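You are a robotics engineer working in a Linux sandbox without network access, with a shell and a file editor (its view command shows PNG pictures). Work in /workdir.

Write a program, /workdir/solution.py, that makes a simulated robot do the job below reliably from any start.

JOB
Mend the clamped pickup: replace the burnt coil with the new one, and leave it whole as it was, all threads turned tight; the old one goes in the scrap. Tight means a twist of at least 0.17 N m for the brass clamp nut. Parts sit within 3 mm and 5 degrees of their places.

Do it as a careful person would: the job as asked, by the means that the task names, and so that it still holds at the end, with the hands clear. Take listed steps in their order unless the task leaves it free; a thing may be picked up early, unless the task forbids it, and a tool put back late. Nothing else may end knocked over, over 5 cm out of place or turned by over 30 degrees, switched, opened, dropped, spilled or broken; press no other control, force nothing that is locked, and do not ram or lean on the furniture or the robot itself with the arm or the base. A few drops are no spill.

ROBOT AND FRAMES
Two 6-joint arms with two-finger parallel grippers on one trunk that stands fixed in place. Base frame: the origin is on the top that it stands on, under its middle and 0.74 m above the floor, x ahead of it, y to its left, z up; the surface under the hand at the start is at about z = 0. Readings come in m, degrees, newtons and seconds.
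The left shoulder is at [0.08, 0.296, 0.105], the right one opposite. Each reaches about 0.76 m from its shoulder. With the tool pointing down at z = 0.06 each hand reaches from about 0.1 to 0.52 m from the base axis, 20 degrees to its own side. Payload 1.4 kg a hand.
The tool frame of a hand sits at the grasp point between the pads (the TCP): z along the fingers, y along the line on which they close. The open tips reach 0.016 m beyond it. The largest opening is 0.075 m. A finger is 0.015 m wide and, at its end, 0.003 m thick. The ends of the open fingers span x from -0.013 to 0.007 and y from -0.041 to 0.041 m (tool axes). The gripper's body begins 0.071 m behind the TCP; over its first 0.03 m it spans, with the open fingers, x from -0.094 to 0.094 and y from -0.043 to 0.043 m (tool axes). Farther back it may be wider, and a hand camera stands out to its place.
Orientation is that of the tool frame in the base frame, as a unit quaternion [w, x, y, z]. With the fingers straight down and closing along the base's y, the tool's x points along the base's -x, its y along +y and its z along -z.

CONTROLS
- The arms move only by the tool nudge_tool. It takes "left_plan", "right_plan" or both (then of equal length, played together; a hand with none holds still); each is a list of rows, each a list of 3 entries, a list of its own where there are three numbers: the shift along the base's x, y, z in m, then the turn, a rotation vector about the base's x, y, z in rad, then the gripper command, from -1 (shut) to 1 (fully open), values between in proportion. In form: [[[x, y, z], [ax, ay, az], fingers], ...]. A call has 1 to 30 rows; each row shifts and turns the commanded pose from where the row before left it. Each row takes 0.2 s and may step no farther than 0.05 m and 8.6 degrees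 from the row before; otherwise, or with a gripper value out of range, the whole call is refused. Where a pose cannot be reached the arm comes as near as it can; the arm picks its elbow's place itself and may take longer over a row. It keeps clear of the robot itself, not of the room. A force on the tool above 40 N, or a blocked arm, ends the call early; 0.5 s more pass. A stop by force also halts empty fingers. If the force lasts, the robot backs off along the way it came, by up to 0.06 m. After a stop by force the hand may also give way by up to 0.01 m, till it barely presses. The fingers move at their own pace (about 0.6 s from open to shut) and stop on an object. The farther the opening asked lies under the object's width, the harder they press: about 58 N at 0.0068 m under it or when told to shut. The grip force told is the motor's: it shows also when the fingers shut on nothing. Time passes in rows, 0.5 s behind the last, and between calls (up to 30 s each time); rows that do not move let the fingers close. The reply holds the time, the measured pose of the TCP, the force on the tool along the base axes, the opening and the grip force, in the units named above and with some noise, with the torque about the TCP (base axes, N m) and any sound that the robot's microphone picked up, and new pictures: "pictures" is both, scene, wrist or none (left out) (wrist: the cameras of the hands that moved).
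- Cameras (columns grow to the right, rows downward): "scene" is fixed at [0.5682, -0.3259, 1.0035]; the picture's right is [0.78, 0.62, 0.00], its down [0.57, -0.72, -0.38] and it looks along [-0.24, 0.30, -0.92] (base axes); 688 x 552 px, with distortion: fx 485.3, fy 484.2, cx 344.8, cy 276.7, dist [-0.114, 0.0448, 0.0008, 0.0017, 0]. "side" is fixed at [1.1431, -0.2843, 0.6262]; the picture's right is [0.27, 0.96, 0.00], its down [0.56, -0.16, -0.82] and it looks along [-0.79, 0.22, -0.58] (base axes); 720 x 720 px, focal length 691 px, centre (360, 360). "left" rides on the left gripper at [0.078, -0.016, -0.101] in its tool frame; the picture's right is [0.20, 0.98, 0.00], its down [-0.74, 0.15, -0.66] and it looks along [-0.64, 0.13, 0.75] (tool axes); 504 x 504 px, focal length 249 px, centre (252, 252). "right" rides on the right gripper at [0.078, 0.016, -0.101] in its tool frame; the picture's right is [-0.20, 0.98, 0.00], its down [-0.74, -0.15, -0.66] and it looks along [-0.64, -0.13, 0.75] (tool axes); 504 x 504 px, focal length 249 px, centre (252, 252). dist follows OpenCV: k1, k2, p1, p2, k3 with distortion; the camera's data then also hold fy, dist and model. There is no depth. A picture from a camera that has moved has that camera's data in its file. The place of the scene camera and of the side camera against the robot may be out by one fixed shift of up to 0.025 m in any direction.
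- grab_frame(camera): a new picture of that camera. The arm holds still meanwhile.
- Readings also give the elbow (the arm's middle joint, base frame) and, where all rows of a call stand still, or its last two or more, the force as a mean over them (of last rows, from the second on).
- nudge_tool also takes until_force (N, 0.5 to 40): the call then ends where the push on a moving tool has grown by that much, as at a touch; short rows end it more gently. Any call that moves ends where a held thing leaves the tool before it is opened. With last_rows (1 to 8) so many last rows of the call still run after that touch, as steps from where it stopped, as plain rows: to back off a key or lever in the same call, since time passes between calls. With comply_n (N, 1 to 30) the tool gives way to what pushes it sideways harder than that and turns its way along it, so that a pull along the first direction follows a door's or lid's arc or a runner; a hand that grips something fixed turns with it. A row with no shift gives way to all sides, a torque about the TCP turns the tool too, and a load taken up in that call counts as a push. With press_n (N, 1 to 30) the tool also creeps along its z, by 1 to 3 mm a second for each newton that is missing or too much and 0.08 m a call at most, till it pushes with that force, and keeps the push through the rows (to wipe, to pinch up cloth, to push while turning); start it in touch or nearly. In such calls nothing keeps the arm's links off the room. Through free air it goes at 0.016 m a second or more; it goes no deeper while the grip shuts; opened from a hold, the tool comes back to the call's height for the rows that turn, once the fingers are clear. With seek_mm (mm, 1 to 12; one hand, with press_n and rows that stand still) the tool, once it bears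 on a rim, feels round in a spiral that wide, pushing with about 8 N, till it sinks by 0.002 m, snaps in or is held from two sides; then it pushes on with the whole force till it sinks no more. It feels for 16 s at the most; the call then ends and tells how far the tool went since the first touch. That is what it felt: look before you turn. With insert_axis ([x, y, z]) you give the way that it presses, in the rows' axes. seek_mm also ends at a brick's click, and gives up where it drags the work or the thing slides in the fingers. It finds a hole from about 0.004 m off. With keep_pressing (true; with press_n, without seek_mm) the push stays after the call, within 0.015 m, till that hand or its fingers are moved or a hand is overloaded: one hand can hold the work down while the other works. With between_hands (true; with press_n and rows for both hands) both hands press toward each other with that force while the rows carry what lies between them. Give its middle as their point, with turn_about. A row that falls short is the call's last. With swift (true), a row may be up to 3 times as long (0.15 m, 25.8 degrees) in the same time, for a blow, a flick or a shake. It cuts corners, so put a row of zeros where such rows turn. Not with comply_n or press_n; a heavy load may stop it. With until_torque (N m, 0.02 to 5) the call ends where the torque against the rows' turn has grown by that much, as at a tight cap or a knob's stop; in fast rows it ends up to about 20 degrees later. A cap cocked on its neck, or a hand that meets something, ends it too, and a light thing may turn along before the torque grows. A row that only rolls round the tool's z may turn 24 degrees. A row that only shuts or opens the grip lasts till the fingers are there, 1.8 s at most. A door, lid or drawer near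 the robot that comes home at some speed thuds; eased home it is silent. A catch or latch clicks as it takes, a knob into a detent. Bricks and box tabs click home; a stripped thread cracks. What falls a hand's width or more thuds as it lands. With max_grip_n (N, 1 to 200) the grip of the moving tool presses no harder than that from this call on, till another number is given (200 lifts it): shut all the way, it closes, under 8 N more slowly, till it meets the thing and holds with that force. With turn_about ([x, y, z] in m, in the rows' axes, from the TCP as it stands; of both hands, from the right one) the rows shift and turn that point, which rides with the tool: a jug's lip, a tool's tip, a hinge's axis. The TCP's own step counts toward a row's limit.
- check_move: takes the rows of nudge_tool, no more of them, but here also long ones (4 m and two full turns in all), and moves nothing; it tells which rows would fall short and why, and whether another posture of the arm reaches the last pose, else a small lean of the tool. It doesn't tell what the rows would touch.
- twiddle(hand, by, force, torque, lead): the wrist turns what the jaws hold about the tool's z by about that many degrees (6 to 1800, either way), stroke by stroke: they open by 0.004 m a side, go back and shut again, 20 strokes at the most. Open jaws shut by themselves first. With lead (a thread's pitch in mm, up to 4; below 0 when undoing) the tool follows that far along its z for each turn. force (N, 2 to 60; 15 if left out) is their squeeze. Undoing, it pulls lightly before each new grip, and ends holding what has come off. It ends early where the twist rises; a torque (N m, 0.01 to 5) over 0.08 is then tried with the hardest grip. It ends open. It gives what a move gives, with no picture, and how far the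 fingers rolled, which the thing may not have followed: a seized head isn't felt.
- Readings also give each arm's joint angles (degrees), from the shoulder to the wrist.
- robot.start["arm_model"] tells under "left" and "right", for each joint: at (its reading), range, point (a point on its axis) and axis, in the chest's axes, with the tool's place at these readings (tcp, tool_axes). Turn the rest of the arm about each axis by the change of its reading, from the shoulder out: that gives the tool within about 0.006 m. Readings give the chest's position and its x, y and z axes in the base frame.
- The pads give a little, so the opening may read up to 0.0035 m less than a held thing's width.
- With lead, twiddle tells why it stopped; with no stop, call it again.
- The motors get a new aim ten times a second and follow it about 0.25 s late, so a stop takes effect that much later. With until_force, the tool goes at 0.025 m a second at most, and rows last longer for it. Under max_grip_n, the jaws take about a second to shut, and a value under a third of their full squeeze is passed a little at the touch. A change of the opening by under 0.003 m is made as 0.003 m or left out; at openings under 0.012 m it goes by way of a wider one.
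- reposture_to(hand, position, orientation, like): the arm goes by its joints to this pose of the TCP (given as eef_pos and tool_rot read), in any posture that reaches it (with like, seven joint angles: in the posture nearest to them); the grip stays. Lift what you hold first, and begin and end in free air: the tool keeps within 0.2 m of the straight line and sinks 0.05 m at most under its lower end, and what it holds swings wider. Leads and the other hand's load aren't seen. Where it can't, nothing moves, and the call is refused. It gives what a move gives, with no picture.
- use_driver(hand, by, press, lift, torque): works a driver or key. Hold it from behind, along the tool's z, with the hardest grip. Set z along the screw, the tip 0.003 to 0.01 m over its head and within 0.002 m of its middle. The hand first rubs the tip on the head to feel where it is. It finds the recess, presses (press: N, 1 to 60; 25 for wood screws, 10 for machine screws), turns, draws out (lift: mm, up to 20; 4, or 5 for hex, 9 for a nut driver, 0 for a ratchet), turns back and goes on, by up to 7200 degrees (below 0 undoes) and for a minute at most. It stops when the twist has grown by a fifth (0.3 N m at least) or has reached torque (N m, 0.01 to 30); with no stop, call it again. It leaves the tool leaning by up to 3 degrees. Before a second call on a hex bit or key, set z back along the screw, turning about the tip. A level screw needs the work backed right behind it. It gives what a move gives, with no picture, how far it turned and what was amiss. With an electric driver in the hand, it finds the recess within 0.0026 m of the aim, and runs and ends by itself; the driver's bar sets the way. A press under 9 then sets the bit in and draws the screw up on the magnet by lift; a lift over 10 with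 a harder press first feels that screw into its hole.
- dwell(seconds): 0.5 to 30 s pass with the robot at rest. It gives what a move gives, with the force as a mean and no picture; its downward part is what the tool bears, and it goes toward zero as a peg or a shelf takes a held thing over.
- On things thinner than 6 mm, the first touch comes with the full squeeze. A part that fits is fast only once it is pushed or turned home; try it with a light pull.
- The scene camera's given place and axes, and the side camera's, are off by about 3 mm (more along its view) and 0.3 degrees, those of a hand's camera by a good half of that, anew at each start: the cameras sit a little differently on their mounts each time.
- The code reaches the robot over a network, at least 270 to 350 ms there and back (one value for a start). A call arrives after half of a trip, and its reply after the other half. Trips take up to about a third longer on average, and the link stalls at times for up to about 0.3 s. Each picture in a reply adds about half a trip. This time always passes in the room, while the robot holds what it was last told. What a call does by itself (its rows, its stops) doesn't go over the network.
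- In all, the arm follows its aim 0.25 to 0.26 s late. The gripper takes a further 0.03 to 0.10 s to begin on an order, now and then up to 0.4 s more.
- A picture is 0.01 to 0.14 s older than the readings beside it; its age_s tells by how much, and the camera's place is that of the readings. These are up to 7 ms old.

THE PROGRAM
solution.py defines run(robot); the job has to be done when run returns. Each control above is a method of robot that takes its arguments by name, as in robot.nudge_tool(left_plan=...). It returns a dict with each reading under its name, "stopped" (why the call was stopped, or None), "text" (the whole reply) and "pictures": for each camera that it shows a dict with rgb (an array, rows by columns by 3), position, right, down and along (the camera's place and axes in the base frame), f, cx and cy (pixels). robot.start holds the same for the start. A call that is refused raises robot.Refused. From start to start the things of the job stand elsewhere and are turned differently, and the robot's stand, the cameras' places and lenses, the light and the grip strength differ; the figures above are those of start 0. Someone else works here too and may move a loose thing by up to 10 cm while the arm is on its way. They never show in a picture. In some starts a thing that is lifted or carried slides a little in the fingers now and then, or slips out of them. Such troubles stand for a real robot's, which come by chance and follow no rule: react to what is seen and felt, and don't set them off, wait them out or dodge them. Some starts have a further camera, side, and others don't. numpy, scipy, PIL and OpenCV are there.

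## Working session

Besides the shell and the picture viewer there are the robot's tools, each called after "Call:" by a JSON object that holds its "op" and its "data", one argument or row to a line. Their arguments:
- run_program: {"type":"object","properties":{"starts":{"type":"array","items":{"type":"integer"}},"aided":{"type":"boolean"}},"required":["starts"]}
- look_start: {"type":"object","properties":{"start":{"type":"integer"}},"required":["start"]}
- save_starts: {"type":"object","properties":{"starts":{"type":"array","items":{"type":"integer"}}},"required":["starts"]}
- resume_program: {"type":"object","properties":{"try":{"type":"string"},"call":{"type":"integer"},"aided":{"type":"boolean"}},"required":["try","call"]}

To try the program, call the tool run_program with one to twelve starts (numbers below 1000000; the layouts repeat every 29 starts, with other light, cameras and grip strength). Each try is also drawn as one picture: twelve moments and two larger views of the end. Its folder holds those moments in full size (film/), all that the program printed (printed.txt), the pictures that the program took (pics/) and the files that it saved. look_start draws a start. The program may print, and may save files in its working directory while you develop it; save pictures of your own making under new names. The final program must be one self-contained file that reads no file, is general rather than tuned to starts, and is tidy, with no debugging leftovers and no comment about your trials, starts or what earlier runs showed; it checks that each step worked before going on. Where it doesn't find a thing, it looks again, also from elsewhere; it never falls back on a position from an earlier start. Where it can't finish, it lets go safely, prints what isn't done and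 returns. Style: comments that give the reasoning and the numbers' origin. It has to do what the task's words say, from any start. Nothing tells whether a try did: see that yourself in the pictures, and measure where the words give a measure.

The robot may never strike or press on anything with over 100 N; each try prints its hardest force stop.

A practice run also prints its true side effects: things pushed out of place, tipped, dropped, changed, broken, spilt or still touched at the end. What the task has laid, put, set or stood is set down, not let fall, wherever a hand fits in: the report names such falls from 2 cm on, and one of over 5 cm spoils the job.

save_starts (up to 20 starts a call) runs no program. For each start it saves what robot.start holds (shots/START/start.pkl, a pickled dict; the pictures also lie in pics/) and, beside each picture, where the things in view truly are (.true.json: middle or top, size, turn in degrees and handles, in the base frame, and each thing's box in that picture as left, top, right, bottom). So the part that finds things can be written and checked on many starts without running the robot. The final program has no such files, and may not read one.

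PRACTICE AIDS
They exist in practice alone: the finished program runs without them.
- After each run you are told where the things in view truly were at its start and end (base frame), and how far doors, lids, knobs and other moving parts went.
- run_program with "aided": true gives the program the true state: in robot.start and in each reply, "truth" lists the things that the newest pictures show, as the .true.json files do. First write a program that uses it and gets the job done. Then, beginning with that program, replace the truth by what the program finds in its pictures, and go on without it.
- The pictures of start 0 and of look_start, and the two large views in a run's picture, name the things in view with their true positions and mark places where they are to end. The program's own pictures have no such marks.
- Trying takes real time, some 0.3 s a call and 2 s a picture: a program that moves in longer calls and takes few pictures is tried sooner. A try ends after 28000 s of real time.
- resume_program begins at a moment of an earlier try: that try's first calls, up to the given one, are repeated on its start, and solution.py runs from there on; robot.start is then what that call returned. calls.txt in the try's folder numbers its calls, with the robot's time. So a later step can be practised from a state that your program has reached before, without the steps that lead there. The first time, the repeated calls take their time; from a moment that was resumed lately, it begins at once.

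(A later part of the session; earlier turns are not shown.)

```bash
cd /workdir && cat src/e_arm.py
```

```text
# ---------------------------------------------------------------- an arm

FULL_OPENING, FULL_GRIP = 0.075, 200
TIP = 0.016  # how far the fingertips reach beyond the TCP
ROW_TURN = np.radians(8.3)  # just under the limit for a row
DOWN = frame(axes=np.diag([-1.0, 1.0, -1.0]))
EASY_REACH = 0.33  # distance from a shoulder at which an upright hand has room to spare
TUCKED = (-28, 108, 78, 90, 0)  # joints 2 to 6 with the hand 0.2 m up and 0.18 m from the shoulder
LEAST_BEND = 29  # the elbow is straight at 14 degrees; near that, its friction reads as a force of 40 N

# Corners of a shut finger's outline in the tool frame: inner edge (0, 1), tip (2), outer edge (3),
# and where that ends on the finger nearer to the camera (4) and on the farther one (5).
FINGER = np.array([[-48.6, 3.0, -27.7], [-12.5, 0.8, 12.3], [4.0, 4.1, 16.8],
                   [4.1, 8.8, -10.1], [6.4, 24.1, -51.9], [0.6, 27.9, -44.1]]) / 1000
BODY_ROW = 345  # the gripper's body fills a hand picture from this row down


def hand_points(opening):
    """Points in the tool frame that outline the fingers and the gripper's body."""
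    half = opening / 2
    finger = np.r_[np.linspace([-0.013, half + 0.003, TIP], [-0.072, half + 0.02, -0.055], 10),
                   np.linspace([0.007, half + 0.004, TIP], [0.005, half + 0.009, -0.01], 4),
                   np.linspace([0.005, half + 0.009, -0.01], [0.008, half + 0.028, -0.05], 6)]
    body = grid(np.linspace(-0.094, 0.094, 11), [-0.043, 0, 0.043], [-0.071, -0.1]).reshape(-1, 3)
    return np.r_[finger, finger * [1, -1, 1], body]


class Mishap(Exception):
    """A step did not work out; it may be tried again."""


class Arm:
    """One arm with its gripper and camera.

    The joints read a few degrees off. `offsets` holds the estimate of that, and all poses
    that go in and out of this class are corrected by it.
    """

    def __init__(self, robot, side):
        self.robot, self.side, self.reply = robot, side, robot.start
        model = robot.start["arm_model"][side]
        chest = frame(robot.start["chest position"], np.transpose(robot.start["chest axes"]))
        self.moving = np.ptp(model["range"], axis=1) > 0
        axes = np.array(model["axis"])[self.moving] @ chest[:3, :3].T
        self.axes = axes / norm(axes, axis=1, keepdims=True)
        self.pivots = moved(chest, model["point"])[self.moving]
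        self.rest = np.array(model["at"])[self.moving]
        self.rest_pose = chest @ frame(model["tcp"], rotation(rotation_vector(np.transpose(model["tool_axes"]))))
        self.limits = np.array(model["range"])[self.moving].T
        self.limits[0, 2] = LEAST_BEND
        self.offsets = np.zeros(6)
        self.calibrated = False
        self.mount = inv(self.read_pose) @ camera_pose(robot.start["pictures"][side])
        self.mount_checks = []
        self.aim = self.read_pose
        self.opening = self.reading("gripper_width")
        self.home = self.angles
        self.held = self.grasp = None  # the thing in the fingers and its pose in the tool frame

    def reading(self, name):
        return self.reply[f"{self.side}_{name}"]

    @property
    def angles(self):
        return np.array(self.reading("joint angles"))[self.moving]

    @property
    def read_pose(self):
        return frame(self.reading("eef_pos"), Rotation.from_quat(np.roll(self.reading("tool_rot"), -1)).as_matrix())

    @property
    def pose(self):
        return self.corrected(self.read_pose, self.angles, self.offsets)

    def corrected(self, read_pose, angles, offsets):
        (plain, true), _ = self.forward(np.array([angles, angles + offsets]))
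        return true @ inv(plain) @ read_pose

    def forward(self, angles):
        """Tool poses and their Jacobians for rows of joint angles."""
        poses = np.tile(np.eye(4), (len(angles), 1, 1))
        link, axes, pivots = poses.copy(), [], []
        for axis, pivot, turn in zip(self.axes, self.pivots, np.radians(angles - self.rest).T):
            axes.append(poses[:, :3, :3] @ axis)
            pivots.append(poses[:, :3, :3] @ pivot + poses[:, :3, 3])
            link[:, :3, :3] = rotation(turn[:, None] * axis)
            link[:, :3, 3] = pivot - link[:, :3, :3] @ pivot
            poses = poses @ link
        poses = poses @ self.rest_pose
        columns = [np.c_[np.cross(axis, poses[:, :3, 3] - pivot), axis] for axis, pivot in zip(axes, pivots)]
        return poses, np.stack(columns, axis=2)

    def solve(self, goals, margin=4.0):
        """Joint angles for tool poses, and whether each is reached `margin` degrees inside the limits."""
        goals = np.asarray(goals)
        # Start facing the goal, with the wrist's last two joints in the middle of their ranges.
        angles = np.tile(np.r_[self.rest[:4], 90, 0], (len(goals), 1))
        away, at_rest = goals[:, :2, 3] - self.pivots[0, :2], self.rest_pose[:2, 3] - self.pivots[0, :2]
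        angles[:, 0] += np.degrees(np.arctan2(away[:, 1], away[:, 0]) - np.arctan2(at_rest[1], at_rest[0])) * self.axes[0, 2]
        weights = np.repeat([1, 0.15], 3)  # a radian counts as much as the hand is long
        for _ in range(30):
            poses, slopes = self.forward(angles + self.offsets)
            turn = Rotation.from_matrix(goals[:, :3, :3] @ poses[:, :3, :3].transpose(0, 2, 1)).as_rotvec()
            error, slopes = np.c_[goals[:, :3, 3] - poses[:, :3, 3], turn] * weights, slopes * weights[:, None]
            if abs(error).max() < 2e-5:
                break
            across = slopes.transpose(0, 2, 1)
            change = np.degrees(np.linalg.solve(across @ slopes + 1e-4 * np.eye(6), across @ error[..., None])[..., 0])
            change /= np.maximum(1, abs(change).max(axis=1, keepdims=True) / 15)
            angles = np.clip(angles + change, self.limits[0] + margin, self.limits[1] - margin)
        return angles, norm(error, axis=1) < 0.001

    def rows_to(self, goals, start, stride, swing=ROW_TURN):
        """Rows that lead the command from `start` through the goals, and the pose they end at."""
        angles, _ = self.solve(goals, 0)
        plain, true = self.forward(angles)[0], self.forward(angles + self.offsets)[0]
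        rows = []
        for pose in plain @ inv(true) @ np.asarray(goals):
            shift, turn = pose[:3, 3] - start[:3, 3], rotation_vector(pose @ inv(start))
            count = int(max(norm(shift) / stride, norm(turn) / swing)) + 1
            rows += [self.row(shift / count, turn / count)] * count
            start = pose
        return rows, start

    def row(self, shift=(0, 0, 0), turn=(0, 0, 0)):
        fingers = np.clip(2 * self.opening / FULL_OPENING - 1, -1, 1)
        return [[float(value) for value in shift], [float(value) for value in turn], float(fingers)]

    def play(self, rows, **options):
        """Run rows; returns whether they were cut short."""
        for first in range(0, len(rows), 30):
            self.reply = self.robot.nudge_tool(**{f"{self.side}_plan": rows[first:first + 30]}, **options)
            cut_short = bool(self.reply["stopped"]) or "out of reach" in self.reply["text"]
            if cut_short:
                self.aim = self.read_pose
                break
        if self.held and ("left the tool" in self.reply["text"] or self.reading("gripper_width") < 0.3 * self.held.width):
            lost, self.held = self.held, None
            lost.pose, lost.astray = None, True
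            raise Mishap(f"the {lost.name} slipped out of the fingers")
        return cut_short

    def move(self, *goals, stride=0.03, bound=False, **options):
        """Move through the goals; returns whether the move was cut short.

        A free hand steps from where it is, which takes out the joints' lag. One that is `bound`
        by something fixed steps from its last command, so that the push does not build up.
        """
        rows, self.aim = self.rows_to(goals, self.aim if bound else self.read_pose, stride)
        return self.play(rows + [self.row()], **options)

    def settle(self, goal, within=0.0007):
        """Friction holds the joints off their aim, so step again by what is missing."""
        for _ in range(4):
            if self.move(goal, stride=0.015):
                raise Mishap(f"the {self.side} hand was stopped short of its aim")
            missing = goal[:3, 3] - self.pose[:3, 3]
            if self.reading("contact_force")[2] > 10 and missing[2] < 0:  # it stands on something: ease off
                self.move(lifted(self.pose, 0.004))
                break
            if norm(missing) < within:
                break

    def route(self, goal, height):
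        """Up to `height`, across on the joints' own arc, which keeps the roll in range, and down."""
        start = self.pose
        (end,), (reached,) = self.solve([goal], 0)
        if not reached:
            raise Mishap(f"the {self.side} arm cannot reach where it has to go")
        count = 2 + int(abs(end - self.angles).max() / 7)
        poses = self.forward(np.linspace(self.angles, end, count) + self.offsets)[0]
        poses[:, 2, 3] = np.linspace(max(start[2, 3], height), max(goal[2, 3], height), count)
        angles, _ = self.solve(self.drawn_in(poses[int(start[2, 3] > height):]), 1)
        return [*self.forward(angles + self.offsets)[0], goal]  # where a joint is at its end, the hand gives way

    def drawn_in(self, poses):
        """The poses, moved toward the shoulder where they would stretch the arm."""
        poses = np.array(poses)
        for _ in range(8):
            stretched = ~self.solve(poses, 1)[1] & (norm(poses[:, :2, 3] - self.pivots[0, :2], axis=1) > EASY_REACH)
            if not stretched.any():
                break
            poses[stretched, :2, 3] += 0.015 * (self.pivots[0, :2] - poses[stretched, :2, 3])
        return poses

    def is_clear(self, *goals):
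        """The robot's own check of poses, which knows of its mast, its base and the other arm."""
        angles, _ = self.solve(goals[:1], 0)
        halfway = self.pose_at(*(angles[0] + self.angles) / 2)  # keeps the roll's direction
        rows, _ = self.rows_to([lifted(halfway, 0.02), *goals], self.read_pose, np.inf, np.inf)
        verdict = self.robot.check_move(**{f"{self.side}_plan": rows}).get(f"{self.side} hand would fall short", "")
        return set(re.findall(r"\d+", verdict.split("(")[0])) <= {"1"}

    def pose_at(self, *angles):
        return self.forward(np.array([angles]) + self.offsets)[0][0]

    @property
    def at_home(self):
        return abs(self.angles - self.home).max() < 5

    def travel(self, goal, height):
        """The start pose may be close beside something tall, so the arm tucks in before it swings away."""
        if self.at_home:
            self.cross(self.pose_at(self.home[0], *TUCKED), height)
        self.cross(goal, height)

    def go_home(self, height):
        if not self.at_home:
            self.cross(self.pose_at(self.home[0], *TUCKED), height)
            self.cross(self.pose_at(*self.home), height)

    def cross(self, goal, height):
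        self.move(*self.route(goal, height), stride=0.035)
        if "robot's body" in self.reply["text"]:  # farther ahead there is room to swing round
            ahead = level(x=0.08)
            start, end = (lifted(pose, max(0, height - pose[2, 3])) for pose in (self.pose, goal))
            if not self.move(start, ahead @ start):
                self.move(*self.route(ahead @ end, height), end, goal)
        if self.reply["stopped"] or norm((goal - self.pose)[:3, 3]) > 0.025:  # it may trail by a centimetre
            raise Mishap(f"the {self.side} hand was stopped on its way")

    def open(self, opening):
        self.opening, self.held = min(opening, FULL_OPENING), None
        self.play([self.row()] * 2)

    def shut(self, force):
        self.opening = 0.0
        self.play([self.row()] * 3, max_grip_n=force)
        return self.reading("gripper_width")

    def finger_outlines(self):
        """Both fingers' corners, the one on the camera's side first."""
        corners = FINGER + [0, self.reading("gripper_width") / 2, 0]
        near = np.sign(self.mount[1, 3])
        return corners[[0, 1, 2, 3, 4]] * [1, near, 1], corners[[0, 1, 2, 3, 5]] * [1, -near, 1]

    def look(self):
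        picture = self.robot.grab_frame(camera=self.side)["pictures"][self.side]
        if len(self.mount_checks) < 5 and self.reading("gripper_width") > FULL_OPENING - 0.001:
            self.check_mount(View(picture, self.mount))
        pose = self.pose
        view = View(picture, pose @ self.mount)
        view.clear[BODY_ROW:] = 0
        for corners in self.finger_outlines():
            roots = [corners[4] + [0.005, 0, -0.025], corners[4] * [0, 1, 0] + [-0.07, 0, -0.07], [-0.07, corners[0, 1], -0.05]]
            view.blank(moved(pose, np.r_[corners, roots]))
        return view

    def check_mount(self, view):
        """The camera sits a millimetre or two off its given place; the open fingers show where."""
        wires = [Wire(part) for corners in self.finger_outlines() for part in (corners[:2], corners[2:])]
        seen, match = fit(view, wires, np.eye(4), np.eye(4), spread(2, 2, 0.1, 0.1), reaches=(8, 6, 4, 3, 2, 1.5))
        if match > 0.75:
            self.mount_checks.append(self.mount[:3, 3] - seen[:3, 3])
            self.mount = frame(np.median(self.mount_checks, axis=0), self.mount[:3, :3])

    def calibrate(self, sightings):
        """Find the joint offsets with which all sightings show one level thing standing on the bench.

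        A sighting is the read pose, the joint angles and the thing's pose in the tool frame.
        Backlash leaves about 1.2 mm and 0.5 degrees unexplained; offsets are about 2 degrees.
        """
        def misfit(values):
            errors = [untwist(inv(self.corrected(read_pose, angles, values[:6])) @ level(*values[6:8], 0, values[8]) @ inv(seen))
                      / spread(1.2, 1.2, 0.5, 0.5) for read_pose, angles, seen in sightings]
            return np.concatenate(errors + [values[:6] / 2])

        first = sightings[0][0] @ sightings[0][2]
        values = least_squares(misfit, np.r_[self.offsets, first[:2, 3], yaw_of(first)], loss="soft_l1", f_scale=2).x
        self.offsets = values[:6]
        return level(*values[6:8], 0, values[8])
```

Call:
{"op": "run_program", "data": {
  "starts": [210,211,212,213,214,215,216,217,218,219],
  "aided": false
}}

```text
start 210: the program ran to its end; ended at 978 s after 582 calls; force stops 0; side effects: none; picture: runs/042_start210/film.png
truly, at the start (base frame, m): potting jig middle [0.199, -0.118, 0.033], turned 41.0 degrees; magnet plate middle [0.199, -0.118, 0.028], turned 41.0 degrees; new coil middle [0.333, -0.003, 0.007], turned 120.0 degrees; cream pickup cover middle [0.199, -0.118, 0.034], turned 41.0 degrees; blue clamp bar middle [0.199, -0.118, 0.048], turned 41.0 degrees; brass clamp nut middle [0.152, -0.158, 0.059], turned 41.0 degrees; brass clamp nut middle [0.246, -0.078, 0.059], turned 41.0 degrees; scrap top [0.8, 0.07, 0.004], turned 3.0 degrees; pickup leaflet middle [0.404, 0.333, 0.133], turned -7.0 degrees; coil board middle [0.54, -0.001, 0.005], turned 8.0 degrees
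truly, at the end (base frame, m): potting jig middle [0.199, -0.118, 0.033], turned 41.0 degrees; magnet plate middle [0.198, -0.118, 0.028], turned 41.0 degrees; cream pickup cover middle [0.199, -0.119, 0.034], turned 41.0 degrees; blue clamp bar middle [0.198, -0.119, 0.048], turned 41.0 degrees; brass clamp nut middle [0.122, -0.251, 0.006], turned -115.0 degrees; brass clamp nut middle [0.285, -0.017, 0.006], turned -117.0 degrees; burnt coil middle [0.3, -0.223, 0.007], turned 40.0 degrees; scrap top [0.8, 0.07, 0.004], turned 3.0 degrees; pickup leaflet middle [0.404, 0.333, 0.133], turned -7.0 degrees; coil board middle [0.54, -0.001, 0.005], turned 8.0 degrees
Trying again: the right hand cannot get at the clamp nut.
Trying again: the clamp nut is out of reach.
Trying again: the clamp nut is not where it was.
Trying again: the clamp nut is out of reach.
Trying again: the clamp nut is not where it was.
Trying again: the clamp nut is out of reach.
Trying again: the clamp nut is not where it was.
Stopped: the clamp nut is out of reach. Not done: fitting the clamp nut, fitting the clamp nut, tightening the nuts, scrapping the burnt coil.

start 211: the program ran to its end; ended at 1336 s after 659 calls; force stops 0; side effects: none; picture: runs/042_start211/film.png
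truly, at the start (base frame, m): potting jig middle [0.184, -0.13, 0.033], turned -6.0 degrees; magnet plate middle [0.184, -0.13, 0.028], turned -6.0 degrees; new coil middle [0.555, -0.076, 0.016], turned -56.0 degrees; cream pickup cover middle [0.184, -0.13, 0.034], turned -6.0 degrees; blue clamp bar middle [0.184, -0.13, 0.048], turned -6.0 degrees; brass clamp nut middle [0.123, -0.123, 0.059], turned -6.0 degrees; brass clamp nut middle [0.246, -0.137, 0.059], turned -6.0 degrees; scrap top [0.735, 0.104, 0.004], turned 24.0 degrees; pickup leaflet middle [0.356, 0.361, 0.133], turned -2.0 degrees; coil board middle [0.468, 0.003, 0.005], turned -13.0 degrees; scrap tray middle [0.735, 0.104, 0.013], turned 24.0 degrees
truly, at the end (base frame, m): potting jig middle [0.184, -0.13, 0.033], turned -7.0 degrees; magnet plate middle [0.184, -0.131, 0.028], turned -7.0 degrees; new coil middle [0.184, -0.131, 0.032], turned 173.0 degrees; cream pickup cover middle [0.184, -0.132, 0.034], turned -7.0 degrees; blue clamp bar middle [0.184, -0.131, 0.048], turned -7.0 degrees; brass clamp nut middle [0.081, -0.063, 0.006], turned 98.0 degrees; brass clamp nut middle [0.246, -0.137, 0.059], turned 46.0 degrees; burnt coil middle [0.335, -0.19, 0.007], turned -7.0 degrees; scrap top [0.735, 0.104, 0.004], turned 24.0 degrees; pickup leaflet middle [0.356, 0.361, 0.133], turned -2.0 degrees; coil board middle [0.468, 0.003, 0.005], turned -13.0 degrees; scrap tray middle [0.735, 0.104, 0.013], turned 24.0 degrees
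Trying again: the fingers missed the new coil.
Trying again: the new coil is not where it was.
Trying again: the clamp nut slipped out of the fingers.
Trying again: the right hand was stopped short of its aim.
Trying again: the clamp nut is not where it was.
Trying again: the right hand was stopped short of its aim.
Trying again: the clamp nut is not where it was.
Trying again: the right hand was stopped short of its aim.
Trying again: the clamp nut is not where it was.
Stopped: the right hand was stopped short of its aim. Not done: fitting the clamp nut, tightening the nuts, scrapping the burnt coil.

start 212: the program ran to its end; ended at 2184 s after 1136 calls; force stops 0; side effects: none; picture: runs/042_start212/film.png
truly, at the start (base frame, m): potting jig middle [0.192, 0.206, 0.033], turned -78.0 degrees; magnet plate middle [0.192, 0.206, 0.028], turned -78.0 degrees; new coil middle [0.167, -0.127, 0.016], turned 126.0 degrees; cream pickup cover middle [0.192, 0.206, 0.034], turned -78.0 degrees; blue clamp bar middle [0.192, 0.206, 0.048], turned -78.0 degrees; brass clamp nut middle [0.179, 0.267, 0.059], turned -78.0 degrees; brass clamp nut middle [0.205, 0.146, 0.059], turned -78.0 degrees; scrap top [0.39, -0.318, 0.004], turned -70.0 degrees; scrap tray middle [0.39, -0.318, 0.013], turned -70.0 degrees; pickup leaflet middle [0.57, 0.03, 0.133], turned -79.0 degrees; coil board middle [0.239, -0.05, 0.005], turned -86.0 degrees; blue cloth middle [0.316, 0.593, 0.019], its own corners [[0.266, 0.58, 0.001], [0.328, 0.505, 0.001], [0.335, 0.526, 0.063], [0.356, 0.731, 0.001]], 24% lying open
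truly, at the end (base frame, m): potting jig middle [0.199, 0.211, 0.033], turned -86.0 degrees; magnet plate middle [0.2, 0.211, 0.028], turned -86.0 degrees; new coil middle [0.2, 0.211, 0.031], turned 94.0 degrees; cream pickup cover middle [0.2, 0.21, 0.034], turned -87.0 degrees; blue clamp bar middle [0.2, 0.211, 0.047], turned -86.0 degrees; brass clamp nut middle [0.195, 0.273, 0.058], turned -118.0 degrees; brass clamp nut middle [0.204, 0.149, 0.058], turned -27.0 degrees; burnt coil middle [0.392, -0.319, 0.011], turned 116.0 degrees; scrap top [0.39, -0.318, 0.004], turned -70.0 degrees; scrap tray middle [0.39, -0.318, 0.013], turned -70.0 degrees; coil board middle [0.239, -0.05, 0.005], turned -86.0 degrees; pickup leaflet middle [0.57, 0.03, 0.133], turned -79.0 degrees; blue cloth middle [0.316, 0.593, 0.019], its own corners [[0.266, 0.58, 0.001], [0.328, 0.505, 0.001], [0.335, 0.526, 0.063], [0.356, 0.731, 0.001]], 24% lying open
Trying again: the clamp bar slipped out of the fingers.
Trying again: the fingers missed the clamp bar.
Trying again: the burnt coil slipped out of the fingers.
The pickup is mended, and the burnt coil is in the scrap.

start 213: the program ran to its end; ended at 1617 s after 768 calls; force stops 0; side effects: none; picture: runs/042_start213/film.png
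truly, at the start (base frame, m): potting jig middle [0.204, 0.176, 0.033], turned -124.0 degrees; magnet plate middle [0.204, 0.176, 0.028], turned -124.0 degrees; new coil middle [0.257, -0.134, 0.016], turned 178.0 degrees; cream pickup cover middle [0.204, 0.176, 0.034], turned -124.0 degrees; blue clamp bar middle [0.204, 0.176, 0.048], turned -124.0 degrees; brass clamp nut middle [0.239, 0.227, 0.059], turned -124.0 degrees; brass clamp nut middle [0.17, 0.125, 0.059], turned -124.0 degrees; scrap top [0.405, -0.354, 0.004], turned -90.0 degrees; scrap tray middle [0.405, -0.354, 0.013], turned -90.0 degrees; coil board middle [0.302, -0.1, 0.005], turned -102.0 degrees; blue cloth middle [0.366, 0.543, 0.019], its own corners [[0.316, 0.53, 0.001], [0.378, 0.455, 0.001], [0.385, 0.476, 0.063], [0.406, 0.681, 0.001]], 24% lying open; pickup leaflet middle [0.611, 0.092, 0.133], turned -83.0 degrees; grey t-shirt middle [0.115, 0.556, 0.041], its own corners (two of the hem, then the upper outer ends) [[-0.021, 0.6, 0.002], [0.115, 0.574, 0.001], [0.029, 0.479, 0.003], [0.045, 0.635, 0.001]], the middle of its top edge [0.254, 0.547, 0.009], 13% lying open
truly, at the end (base frame, m): potting jig middle [0.203, 0.177, 0.033], turned -124.0 degrees; magnet plate middle [0.203, 0.177, 0.028], turned -125.0 degrees; cream pickup cover middle [0.204, 0.177, 0.034], turned -125.0 degrees; blue clamp bar middle [0.204, 0.177, 0.047], turned -125.0 degrees; brass clamp nut middle [0.238, 0.228, 0.058], turned -125.0 degrees; brass clamp nut middle [0.168, 0.126, 0.058], turned -66.0 degrees; burnt coil middle [0.405, -0.357, 0.011], turned 98.0 degrees; scrap top [0.405, -0.354, 0.004], turned -90.0 degrees; scrap tray middle [0.405, -0.354, 0.013], turned -90.0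 degrees; coil board middle [0.302, -0.1, 0.005], turned -102.0 degrees; blue cloth middle [0.366, 0.543, 0.019], its own corners [[0.316, 0.53, 0.001], [0.378, 0.455, 0.001], [0.385, 0.476, 0.063], [0.406, 0.681, 0.001]], 24% lying open; pickup leaflet middle [0.611, 0.092, 0.133], turned -83.0 degrees; grey t-shirt middle [0.115, 0.556, 0.041], its own corners (two of the hem, then the upper outer ends) [[-0.021, 0.6, 0.002], [0.115, 0.574, 0.001], [0.029, 0.479, 0.003], [0.045, 0.635, 0.001]], the middle of its top edge [0.254, 0.547, 0.009], 13% lying open
The pickup is mended, and the burnt coil is in the scrap.

start 214: the program ran to its end; ended at 1644 s after 788 calls; force stops 0; side effects: none; picture: runs/042_start214/film.png
truly, at the start (base frame, m): potting jig middle [0.205, -0.137, 0.033], turned 36.0 degrees; magnet plate middle [0.205, -0.137, 0.028], turned 36.0 degrees; new coil middle [0.593, -0.012, 0.016], turned 38.0 degrees; cream pickup cover middle [0.205, -0.137, 0.034], turned 36.0 degrees; blue clamp bar middle [0.205, -0.137, 0.048], turned 36.0 degrees; brass clamp nut middle [0.154, -0.174, 0.059], turned 36.0 degrees; brass clamp nut middle [0.255, -0.101, 0.059], turned 36.0 degrees; scrap top [0.78, 0.087, 0.004], turned 13.0 degrees; pickup leaflet middle [0.387, 0.358, 0.133], turned 4.0 degrees; coil board middle [0.542, -0.004, 0.005], turned -4.0 degrees; scrap tray middle [0.78, 0.087, 0.013], turned 13.0 degrees
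truly, at the end (base frame, m): potting jig middle [0.204, -0.138, 0.033], turned 36.0 degrees; magnet plate middle [0.205, -0.138, 0.028], turned 36.0 degrees; new coil middle [0.205, -0.139, 0.031], turned 36.0 degrees; cream pickup cover middle [0.205, -0.14, 0.034], turned 36.0 degrees; blue clamp bar middle [0.205, -0.138, 0.047], turned 36.0 degrees; brass clamp nut middle [0.154, -0.174, 0.058], turned 123.0 degrees; brass clamp nut middle [0.254, -0.101, 0.058], turned 121.0 degrees; burnt coil middle [0.77, 0.082, 0.011], turned 74.0 degrees; scrap top [0.78, 0.087, 0.004], turned 13.0 degrees; pickup leaflet middle [0.387, 0.358, 0.133], turned 4.0 degrees; coil board middle [0.542, -0.004, 0.005], turned -4.0 degrees; scrap tray middle [0.78, 0.087, 0.013], turned 13.0 degrees
The pickup is mended, and the burnt coil is in the scrap.

start 215: the program ran to its end; ended at 1878 s after 943 calls; force stops 0; side effects: none; picture: runs/042_start215/film.png
truly, at the start (base frame, m): potting jig middle [0.313, 0.27, 0.033], turned -112.0 degrees; magnet plate middle [0.313, 0.27, 0.028], turned -112.0 degrees; new coil middle [0.29, 0.109, 0.013], turned 15.0 degrees; cream pickup cover middle [0.313, 0.27, 0.034], turned -112.0 degrees; blue clamp bar middle [0.313, 0.27, 0.048], turned -112.0 degrees; brass clamp nut middle [0.336, 0.328, 0.059], turned -112.0 degrees; brass clamp nut middle [0.29, 0.213, 0.059], turned -112.0 degrees; scrap top [0.417, -0.264, 0.004], turned -89.0 degrees; scrap tray middle [0.417, -0.264, 0.013], turned -89.0 degrees; pickup leaflet middle [0.62, 0.077, 0.133], turned -97.0 degrees; coil board middle [0.295, -0.03, 0.005], turned -90.0 degrees; blue cloth middle [0.366, 0.643, 0.019], its own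 corners [[0.316, 0.63, 0.001], [0.378, 0.555, 0.001], [0.385, 0.576, 0.063], [0.406, 0.781, 0.001]], 24% lying open
truly, at the end (base frame, m): potting jig middle [0.313, 0.27, 0.033], turned -112.0 degrees; magnet plate middle [0.313, 0.27, 0.028], turned -112.0 degrees; new coil middle [0.312, 0.27, 0.031], turned 68.0 degrees; cream pickup cover middle [0.312, 0.268, 0.034], turned -113.0 degrees; blue clamp bar middle [0.314, 0.269, 0.047], turned -112.0 degrees; brass clamp nut middle [0.337, 0.328, 0.058], turned -123.0 degrees; brass clamp nut middle [0.29, 0.213, 0.058], turned -66.0 degrees; burnt coil middle [0.416, -0.264, 0.011], turned -100.0 degrees; scrap top [0.417, -0.264, 0.004], turned -89.0 degrees; scrap tray middle [0.417, -0.264, 0.013], turned -89.0 degrees; pickup leaflet middle [0.62, 0.077, 0.133], turned -97.0 degrees; coil board middle [0.295, -0.03, 0.005], turned -90.0 degrees; blue cloth middle [0.366, 0.643, 0.019], its own corners [[0.316, 0.63, 0.001], [0.378, 0.555, 0.001], [0.385, 0.576, 0.063], [0.406, 0.781, 0.001]], 24% lying open
The pickup is mended, and the burnt coil is in the scrap.

start 216: the program ran to its end; ended at 1621 s after 764 calls; force stops 0; side effects: none; picture: runs/042_start216/film.png
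truly, at the start (base frame, m): potting jig middle [0.237, 0.123, 0.033], turned -130.0 degrees; magnet plate middle [0.237, 0.123, 0.028], turned -130.0 degrees; new coil middle [0.245, -0.166, 0.016], turned 142.0 degrees; cream pickup cover middle [0.237, 0.123, 0.034], turned -130.0 degrees; blue clamp bar middle [0.237, 0.123, 0.048], turned -130.0 degrees; brass clamp nut middle [0.277, 0.171, 0.059], turned -130.0 degrees; brass clamp nut middle [0.198, 0.076, 0.059], turned -130.0 degrees; scrap top [0.411, -0.396, 0.004], turned -100.0 degrees; scrap tray middle [0.411, -0.396, 0.013], turned -100.0 degrees; coil board middle [0.297, -0.15, 0.005], turned -90.0 degrees; blue cloth middle [0.366, 0.543, 0.019], its own corners [[0.316, 0.53, 0.001], [0.378, 0.455, 0.001], [0.385, 0.476, 0.063], [0.406, 0.681, 0.001]], 24% lying open; pickup leaflet middle [0.63, 0.064, 0.133], turned -88.0 degrees; grey t-shirt middle [0.115, 0.556, 0.041], its own corners (two of the hem, then the upper outer ends) [[-0.021, 0.6, 0.002], [0.115, 0.574, 0.001], [0.029, 0.479, 0.003], [0.045, 0.635, 0.001]], the middle of its top edge [0.254, 0.547, 0.009], 13% lying open
truly, at the end (base frame, m): potting jig middle [0.236, 0.124, 0.033], turned -130.0 degrees; magnet plate middle [0.236, 0.124, 0.028], turned -130.0 degrees; cream pickup cover middle [0.237, 0.123, 0.034], turned -131.0 degrees; blue clamp bar middle [0.237, 0.124, 0.047], turned -130.0 degrees; brass clamp nut middle [0.276, 0.171, 0.058], turned -162.0 degrees; brass clamp nut middle [0.196, 0.076, 0.058], turned -75.0 degrees; burnt coil middle [0.408, -0.396, 0.011], turned 91.0 degrees; scrap top [0.409, -0.395, 0.004], turned -100.0 degrees; scrap tray middle [0.409, -0.395, 0.013], turned -100.0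 degrees; coil board middle [0.296, -0.15, 0.005], turned -90.0 degrees; blue cloth middle [0.366, 0.543, 0.019], its own corners [[0.316, 0.53, 0.001], [0.378, 0.455, 0.001], [0.385, 0.476, 0.063], [0.406, 0.681, 0.001]], 24% lying open; pickup leaflet middle [0.63, 0.064, 0.133], turned -88.0 degrees; grey t-shirt middle [0.115, 0.556, 0.041], its own corners (two of the hem, then the upper outer ends) [[-0.021, 0.6, 0.002], [0.115, 0.574, 0.001], [0.029, 0.479, 0.003], [0.045, 0.635, 0.001]], the middle of its top edge [0.254, 0.547, 0.009], 13% lying open
The pickup is mended, and the burnt coil is in the scrap.

start 217: the program ran to its end; ended at 1640 s after 776 calls; force stops 0; side effects: none; picture: runs/042_start217/film.png
truly, at the start (base frame, m): potting jig middle [0.286, 0.309, 0.033], turned -85.0 degrees; magnet plate middle [0.286, 0.309, 0.028], turned -85.0 degrees; new coil middle [0.252, 0.058, 0.016], turned 12.0 degrees; cream pickup cover middle [0.286, 0.309, 0.034], turned -85.0 degrees; blue clamp bar middle [0.286, 0.309, 0.048], turned -85.0 degrees; brass clamp nut middle [0.281, 0.37, 0.059], turned -85.0 degrees; brass clamp nut middle [0.291, 0.247, 0.059], turned -85.0 degrees; scrap top [0.302, -0.204, 0.004], turned -92.0 degrees; scrap tray middle [0.302, -0.204, 0.013], turned -92.0 degrees; pickup leaflet middle [0.568, 0.199, 0.133], turned -78.0 degrees; coil board middle [0.247, 0.042, 0.005], turned -105.0 degrees; blue cloth middle [0.316, 0.693, 0.019], its own corners [[0.266, 0.68, 0.001], [0.328, 0.605, 0.001], [0.335, 0.626, 0.063], [0.356, 0.831, 0.001]], 24% lying open
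truly, at the end (base frame, m): potting jig middle [0.286, 0.309, 0.033], turned -85.0 degrees; magnet plate middle [0.286, 0.309, 0.028], turned -86.0 degrees; cream pickup cover middle [0.285, 0.31, 0.034], turned -85.0 degrees; blue clamp bar middle [0.287, 0.309, 0.047], turned -85.0 degrees; brass clamp nut middle [0.281, 0.371, 0.058], turned -105.0 degrees; brass clamp nut middle [0.291, 0.247, 0.058], turned -62.0 degrees; burnt coil middle [0.304, -0.2, 0.011], turned -95.0 degrees; scrap top [0.302, -0.204, 0.004], turned -92.0 degrees; scrap tray middle [0.302, -0.204, 0.013], turned -92.0 degrees; pickup leaflet middle [0.568, 0.199, 0.133], turned -78.0 degrees; coil board middle [0.247, 0.042, 0.005], turned -105.0 degrees; blue cloth middle [0.316, 0.693, 0.019], its own corners [[0.266, 0.68, 0.001], [0.328, 0.605, 0.001], [0.335, 0.626, 0.063], [0.356, 0.831, 0.001]], 24% lying open
The pickup is mended, and the burnt coil is in the scrap.

start 218: the program ran to its end; ended at 1694 s after 830 calls; force stops 0; side effects: none; picture: runs/042_start218/film.png
truly, at the start (base frame, m): potting jig middle [0.304, -0.177, 0.033], turned 48.0 degrees; magnet plate middle [0.304, -0.177, 0.028], turned 48.0 degrees; new coil middle [0.454, 0.004, 0.016], turned 71.0 degrees; cream pickup cover middle [0.304, -0.177, 0.034], turned 48.0 degrees; blue clamp bar middle [0.304, -0.177, 0.048], turned 48.0 degrees; brass clamp nut middle [0.263, -0.223, 0.059], turned 48.0 degrees; brass clamp nut middle [0.346, -0.131, 0.059], turned 48.0 degrees; scrap top [0.782, 0.051, 0.004], turned 4.0 degrees; pickup leaflet middle [0.441, 0.325, 0.133], turned -11.0 degrees; coil board middle [0.53, -0.005, 0.005], turned 0.0 degrees; scrap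 tray middle [0.782, 0.051, 0.013], turned 4.0 degrees
truly, at the end (base frame, m): potting jig middle [0.304, -0.177, 0.033], turned 47.0 degrees; magnet plate middle [0.304, -0.177, 0.028], turned 47.0 degrees; new coil middle [0.303, -0.177, 0.031], turned 47.0 degrees; cream pickup cover middle [0.302, -0.177, 0.034], turned 47.0 degrees; blue clamp bar middle [0.304, -0.178, 0.047], turned 47.0 degrees; brass clamp nut middle [0.262, -0.223, 0.058], turned -18.0 degrees; brass clamp nut middle [0.346, -0.132, 0.058], turned -4.0 degrees; burnt coil middle [0.763, 0.04, 0.011], turned -106.0 degrees; scrap top [0.782, 0.051, 0.004], turned 4.0 degrees; pickup leaflet middle [0.441, 0.325, 0.133], turned -11.0 degrees; coil board middle [0.53, -0.005, 0.005], turned 0.0 degrees; scrap tray middle [0.782, 0.051, 0.013], turned 4.0 degrees
The pickup is mended, and the burnt coil is in the scrap.

start 219: the program ran to its end; ended at 2000 s after 1186 calls; force stops 0; side effects: none; picture: runs/042_start219/film.png
truly, at the start (base frame, m): potting jig middle [0.219, 0.247, 0.033], turned -38.0 degrees; magnet plate middle [0.219, 0.247, 0.028], turned -38.0 degrees; new coil middle [0.229, 0.036, 0.016], turned 35.0 degrees; cream pickup cover middle [0.219, 0.247, 0.034], turned -38.0 degrees; blue clamp bar middle [0.219, 0.247, 0.048], turned -38.0 degrees; brass clamp nut middle [0.17, 0.285, 0.059], turned -38.0 degrees; brass clamp nut middle [0.268, 0.208, 0.059], turned -38.0 degrees; scrap top [0.273, -0.234, 0.004], turned -83.0 degrees; pickup leaflet middle [0.563, 0.205, 0.133], turned -84.0 degrees; scrap tray middle [0.273, -0.234, 0.013], turned -83.0 degrees; coil board middle [0.243, 0.0, 0.005], turned -90.0 degrees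; blue cloth middle [0.316, 0.693, 0.019], its own corners [[0.266, 0.68, 0.001], [0.328, 0.605, 0.001], [0.335, 0.626, 0.063], [0.356, 0.831, 0.001]], 24% lying open
truly, at the end (base frame, m): potting jig middle [0.222, 0.255, 0.033], turned -45.0 degrees; magnet plate middle [0.223, 0.255, 0.028], turned -45.0 degrees; new coil middle [0.222, 0.255, 0.031], turned -45.0 degrees; cream pickup cover middle [0.222, 0.256, 0.034], turned -45.0 degrees; blue clamp bar middle [0.223, 0.255, 0.047], turned -45.0 degrees; brass clamp nut middle [0.179, 0.298, 0.058], turned -144.0 degrees; brass clamp nut middle [0.266, 0.211, 0.058], turned -15.0 degrees; burnt coil middle [0.274, -0.23, 0.011], turned 94.0 degrees; scrap top [0.273, -0.234, 0.004], turned -83.0 degrees; scrap tray middle [0.273, -0.234, 0.013], turned -83.0 degrees; pickup leaflet middle [0.563, 0.205, 0.133], turned -84.0 degrees; coil board middle [0.243, 0.0, 0.005], turned -90.0 degrees; blue cloth middle [0.316, 0.693, 0.019], its own corners [[0.266, 0.68, 0.001], [0.328, 0.605, 0.001], [0.335, 0.626, 0.063], [0.356, 0.831, 0.001]], 24% lying open
The pickup is mended, and the burnt coil is in the scrap.
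```

View /workdir/runs/042_start210/film.png

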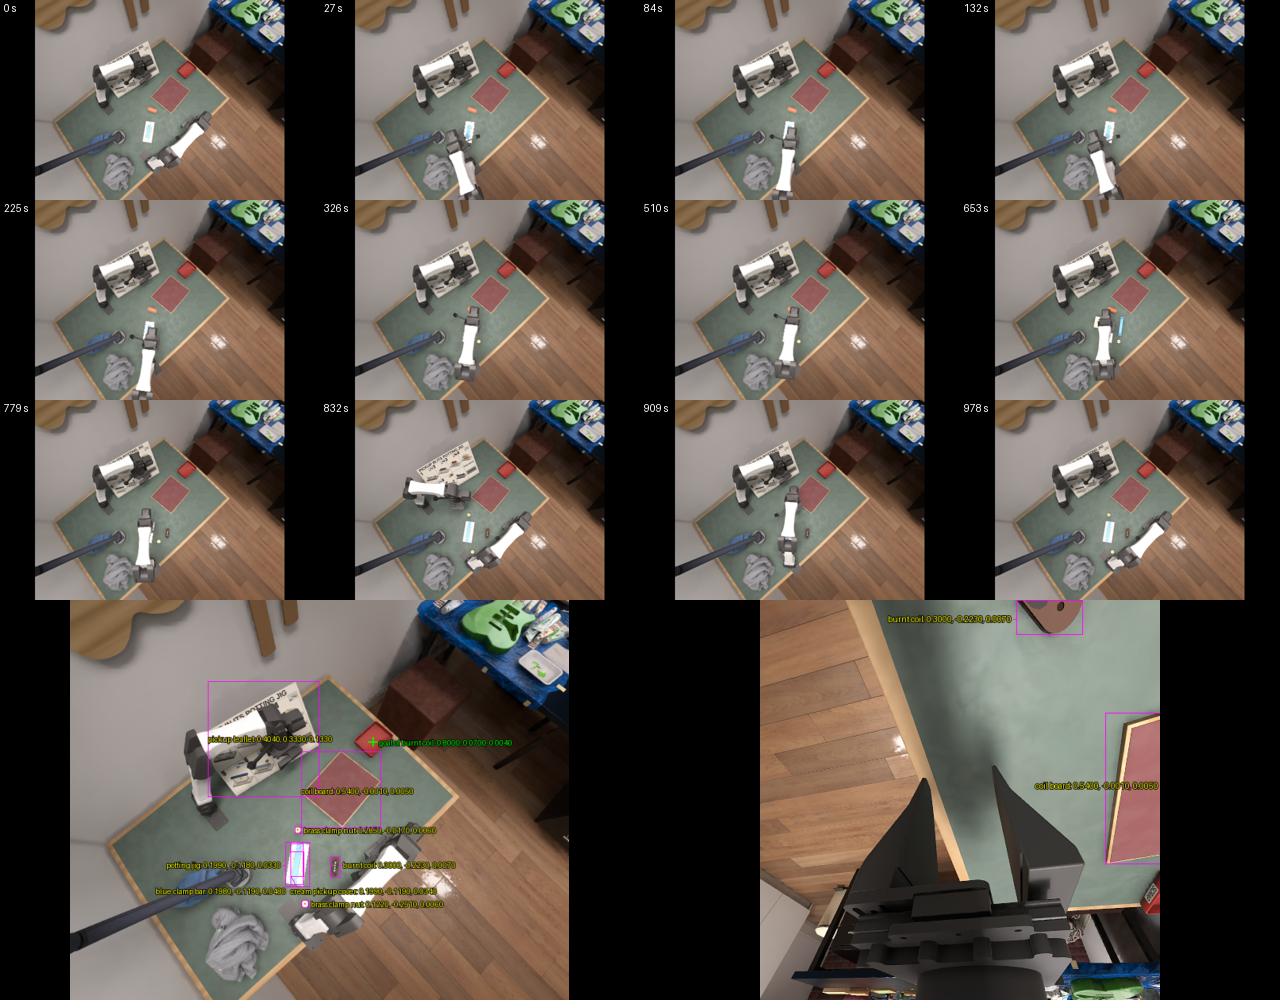

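View /workdir/runs/042_start211/film.png

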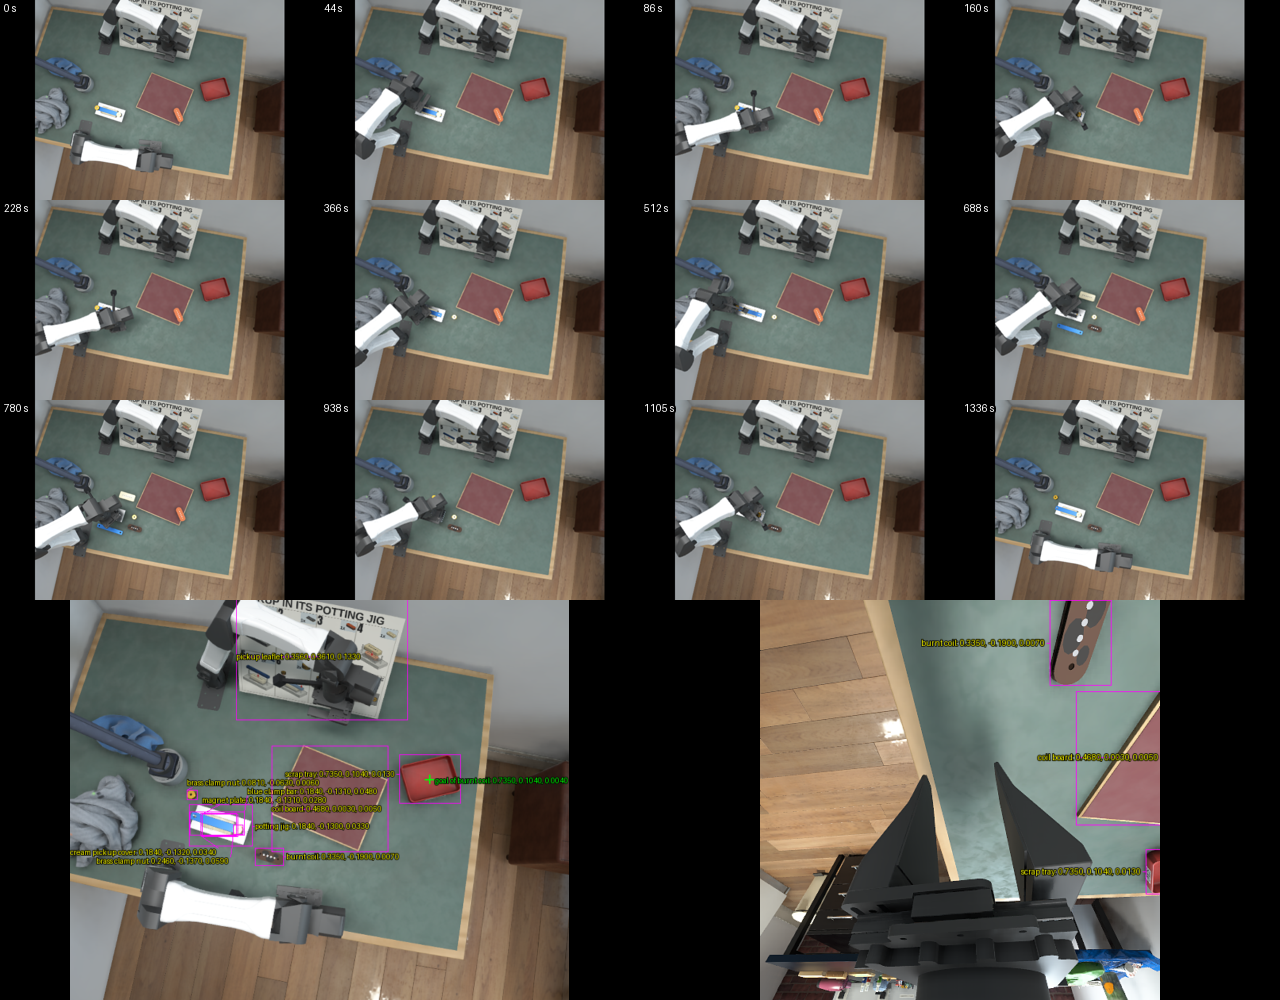

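```bash
cd /workdir && cp solution.py sol_042.py && ls runs/042_start210 && ls runs/042_start210/pics | grep -v json | grep -v right | head -50; head -c 1500 runs/042_start210/calls.txt; cat dev2.py | head -120
```

```text
calls.txt
film
film.png
pics
printed.txt
solution.py
000_left.png
000_scene.png
000_side.png
001_scene.png
149_scene.png
259_scene.png
276_scene.png
293_scene.png
311_scene.png
319_scene.png
472_scene.png
473_side.png
477_left.png
478_scene.png
479_side.png
482_left.png
491_scene.png
492_side.png
526_scene.png
527_side.png
531_left.png
532_scene.png
533_side.png
536_left.png
545_scene.png
546_side.png
580_scene.png
581_side.png
585_left.png
594_scene.png
595_side.png
1 0.2 s grab_frame
2 2.6 s check_move
3 5.5 s nudge_tool
4 8.4 s nudge_tool
5 8.7 s grab_frame
6 10.1 s check_move
7 11.6 s nudge_tool
8 12.0 s grab_frame
9 12.9 s check_move
10 16.6 s nudge_tool
11 16.9 s grab_frame
12 21.6 s nudge_tool
13 22.0 s grab_frame
14 26.8 s nudge_tool
15 27.2 s grab_frame
16 28.3 s check_move
17 35.1 s nudge_tool
18 35.5 s grab_frame
19 40.5 s nudge_tool
20 40.8 s grab_frame
21 45.9 s nudge_tool
22 46.3 s grab_frame
23 54.0 s nudge_tool
24 55.0 s nudge_tool
25 55.4 s grab_frame
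26 57.3 s nudge_tool
27 58.5 s nudge_tool
28 58.9 s grab_frame
29 60.5 s nudge_tool
30 61.8 s nudge_tool
31 63.5 s nudge_tool
32 70.1 s nudge_tool
33 71.6 s nudge_tool
34 78.3 s nudge_tool
35 78.6 s grab_frame
36 80.2 s nudge_tool
37 81.5 s nudge_tool
38 82.8 s nudge_tool
39 84.5 s nudge_tool
40 91.2 s nudge_tool
41 92.6 s nudge_tool
42 99.2 s nudge_tool
43 99.6 s grab_frame
44 101.2 s nudge_tool
45 102.5 s nudge_tool
46 104.8 s nudge_tool
47 111.4 s nudge_tool
48 112.9 s nudge_tool
49 119.5 s nudge_tool
50 119.9 s grab_frame
51 121.6 s nudge_tool
52 122.8 s nudge_tool
53 124.9 s nudge_tool
54 131.6 s nudge_tool
55 133.0 s nudge_tool
56 139.7 s nudge_tool
57 140.0 s grab_frame
58 141.7 s nudge_tool
59 143.9 s nudge_tool
60 150.6 s nudge_tool
61 152.0 s nudge_tool
62 158.7 s nudge_tool
63 159.1 s grab_frame
64 160.7 s nudge_tool
65 162.0 s nudge_tool
66 163.2 s nudge_tool
67 164.5 s nudge_tool
68 166.8 s nudge_tool
69 173.4 s nudge_tool
70 174.9 s nudge_tool
71 181.6 s nudge_"""Development wrapper: logs, overlay pictures and state for resuming."""
import sys,glob,types,pickle,time,os
sys.path.insert(0,'/workdir')
core=types.ModuleType('core');sys.modules['core']=core
for f in sorted(glob.glob('/workdir/src/[a-z]_*.py')): exec(compile(open(f).read(),f,'exec'),core.__dict__)
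from core import *
del run
np.set_printoptions(precision=1,suppress=True,linewidth=200)
def vec(M): return np.r_[M[:3,3]*1000,np.degrees(rotation_vector(M))]
LOG=None
def log(*a):
    global LOG
    if LOG is None: LOG=open('log.txt','w',buffering=1)
    print(*a,file=LOG)
class Spy:
    def __init__(s,robot,n=0): s.r=robot;s.start=robot.start;s.n=n;s.truth=[];s.k=0
    def __getattr__(s,name):
        if name=='Refused': return s.r.Refused
        def f(**k):
            r=getattr(s.r,name)(**k);s.n+=1;s.truth=r.get('truth',s.truth);fr=sys._getframe(1);who=[]
            while fr and len(who)<4:
                if fr.f_code.co_name not in('play','move'): who.append(fr.f_code.co_name)
                fr=fr.f_back
            h=k.get('hand') or ('left' if 'left_plan' in k else 'right')
            if h+'_eef_pos' in r:
                extra=[x for x in r['text'].split('\n') if not x.startswith(('left_','right_','time_s','chest','left joints','right joints'))]
                log(f"[{s.n}] {'<'.join(who[:3])} t={r['time_s']} {h[0]} p={np.array(r[h+'_eef_pos'])*1000} F={r[h+'_contact_force']} M={r[h+'_wrist_torque']} w={r[h+'_gripper_width']} j7={r[h+'_joint angles'][6]} el={r[h+'_joint angles'][3]}",*extra)
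            elif name=='check_move' and 'short' in r['text']: log(f'[{s.n}] check',r['text'][:300])
            return r
        return f
def overlay(view,shape,M,z=2):
    im=cv2.resize(view.image.astype(np.uint8)[...,::-1],None,fx=z,fy=z,interpolation=cv2.INTER_CUBIC)
    P,_=outline_of(shape,M,view.pose[:3,3]);P=moved(M,P);ok=view.clear[view.cells(P)]>0
    for a in (view.pixels(P[ok])+.5)*z-.5: cv2.circle(im,tuple(np.round(a*16).astype(int).tolist()),14,(0,0,255),-1,cv2.LINE_AA,4)
    return im[:760]
def note(job,kind,*a):
    spy=job.robot;os.makedirs('dbg',exist_ok=True)
    if kind=='error': log('      error',np.r_[a[0][:3]*1000,np.degrees(a[0][3:])])
    elif kind=='map':
        (m,b),away,used=a;im=np.zeros(m.shape+(3,),np.uint8);im[m]=(0,160,0);im[b]=(80,40,160);im[~away]//=2;im[used]=255
        cv2.imwrite(f'dbg/{spy.n:04d}_map.png',cv2.resize(im[::-1,::-1],None,fx=3,fy=3,interpolation=cv2.INTER_NEAREST))
    elif kind=='say': log('     ',*a)
    else:
        thing,view,pose,match=a
        log(f'   [{spy.n}] {kind} {thing.name}{"" if thing.upright else " SIDE" if thing.sideways else " OVER"} {match:.2f} at {pose[:3,3]*1000} yaw {yaw_of(pose):.1f} tilt {tilt_of(pose):.1f}'+(f' rel {vec(inv(job.jig.pose)@pose)}' if kind=='fitted' else ''))
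        cv2.imwrite(f'dbg/{spy.n:04d}_{kind}_{thing.name.replace(" ","")}.jpg',overlay(view,job.jig_shape() if thing is job.jig else thing.shape,pose),[1,88])
Job.note=note
View.__getstate__=lambda s:{k:(v.astype(np.uint8) if k=='image' else v) for k,v in s.__dict__.items() if k not in('edge_maps','colours')}
def _set(s,d): s.__dict__.update(d);s.image=s.image.astype(np.float32)
View.__setstate__=_set
def save(job,tag=''):
    spy=job.robot;job.robot=None
    for a in job.arms:a.robot=None
    pickle.dump(job,open(f'state_{spy.n}.pkl','wb'));log(f'=== state {spy.n} {tag}');job.robot=spy
    for a in job.arms:a.robot=spy
def load(robot,run,n):
    job=pickle.load(open(f'/workdir/runs/{run}/state_{n}.pkl','rb'));spy=job.robot=Spy(robot,n)
    for a in job.arms:a.robot=spy;a.limits[0,2]=LEAST_BEND
    job.__dict__.setdefault('cameras',['scene']);job.__dict__.setdefault('roll_ranges',{});job.__dict__.setdefault('turns',dict.fromkeys(job.nuts,0.0))
    for t,S in((job.jig,[JIG]),(job.tray,[TRAY]),(job.burnt,COILS),(job.coil,COILS),(job.cover,COVERS),(job.bar,BARS),(job.nuts[0],NUTS),(job.nuts[1],NUTS)):
        k=[x is t.shape for x in t.shapes].index(True) if hasattr(t,'shapes') else 0
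        t.__dict__.setdefault('slant',0);t.shapes=S;t.lie(S[k])
    return job
def tell(job,*names):
    for t in job.robot.truth:
        if any(n in t['name'] for n in names): log('      truth',t['name'],t.get('centre'),t['yaw'],t.get('tilt'),t.get('size'))
def full(robot,job=None,first=0,last=99):
    job=job or Job(Spy(robot))
    try:
        for k,(name,step,*parts) in enumerate(job.steps()):
            if first<=k<=last: job.step=k;job.attempt(step,*parts);tell(job,'jig',*[p.name.split()[-1] for p in parts]);save(job,f'{k} {name}')
        print('done')
    except Exception as e:
        import traceback;log(traceback.format_exc());print('FAILED',name,repr(e))
    job.withdraw()
def inject(seed,p=0.4):
    """Practice only: let held parts fall at random moments."""
    rng=np.random.default_rng(seed);play=Arm.play;done=set()
    def f(arm,rows,**o):
        who=sys._getframe(2).f_code.co_name;job=f.job;key=(getattr(job,'step',0),)
        if arm.held and who=='travel' and key not in done and rng.random()<p:
            done.add(key);k=int(rng.integers(1,len(rows)+1));play(arm,rows[:k],**o);log(f'DROP {arm.held.name} from',(arm.pose@arm.grasp)[:3,3]*1000)
            arm.opening=arm.held.width+0.008;play(arm,[arm.row()]*3);arm.opening=0;name=arm.held.name.split()[-1]
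            try: return play(arm,[arm.row()]*4)
            finally: arm.robot.grab_frame(camera='scene');tell(job,name,'jig')
        return play(arm,rows,**o)
    Arm.play=f;return f
```

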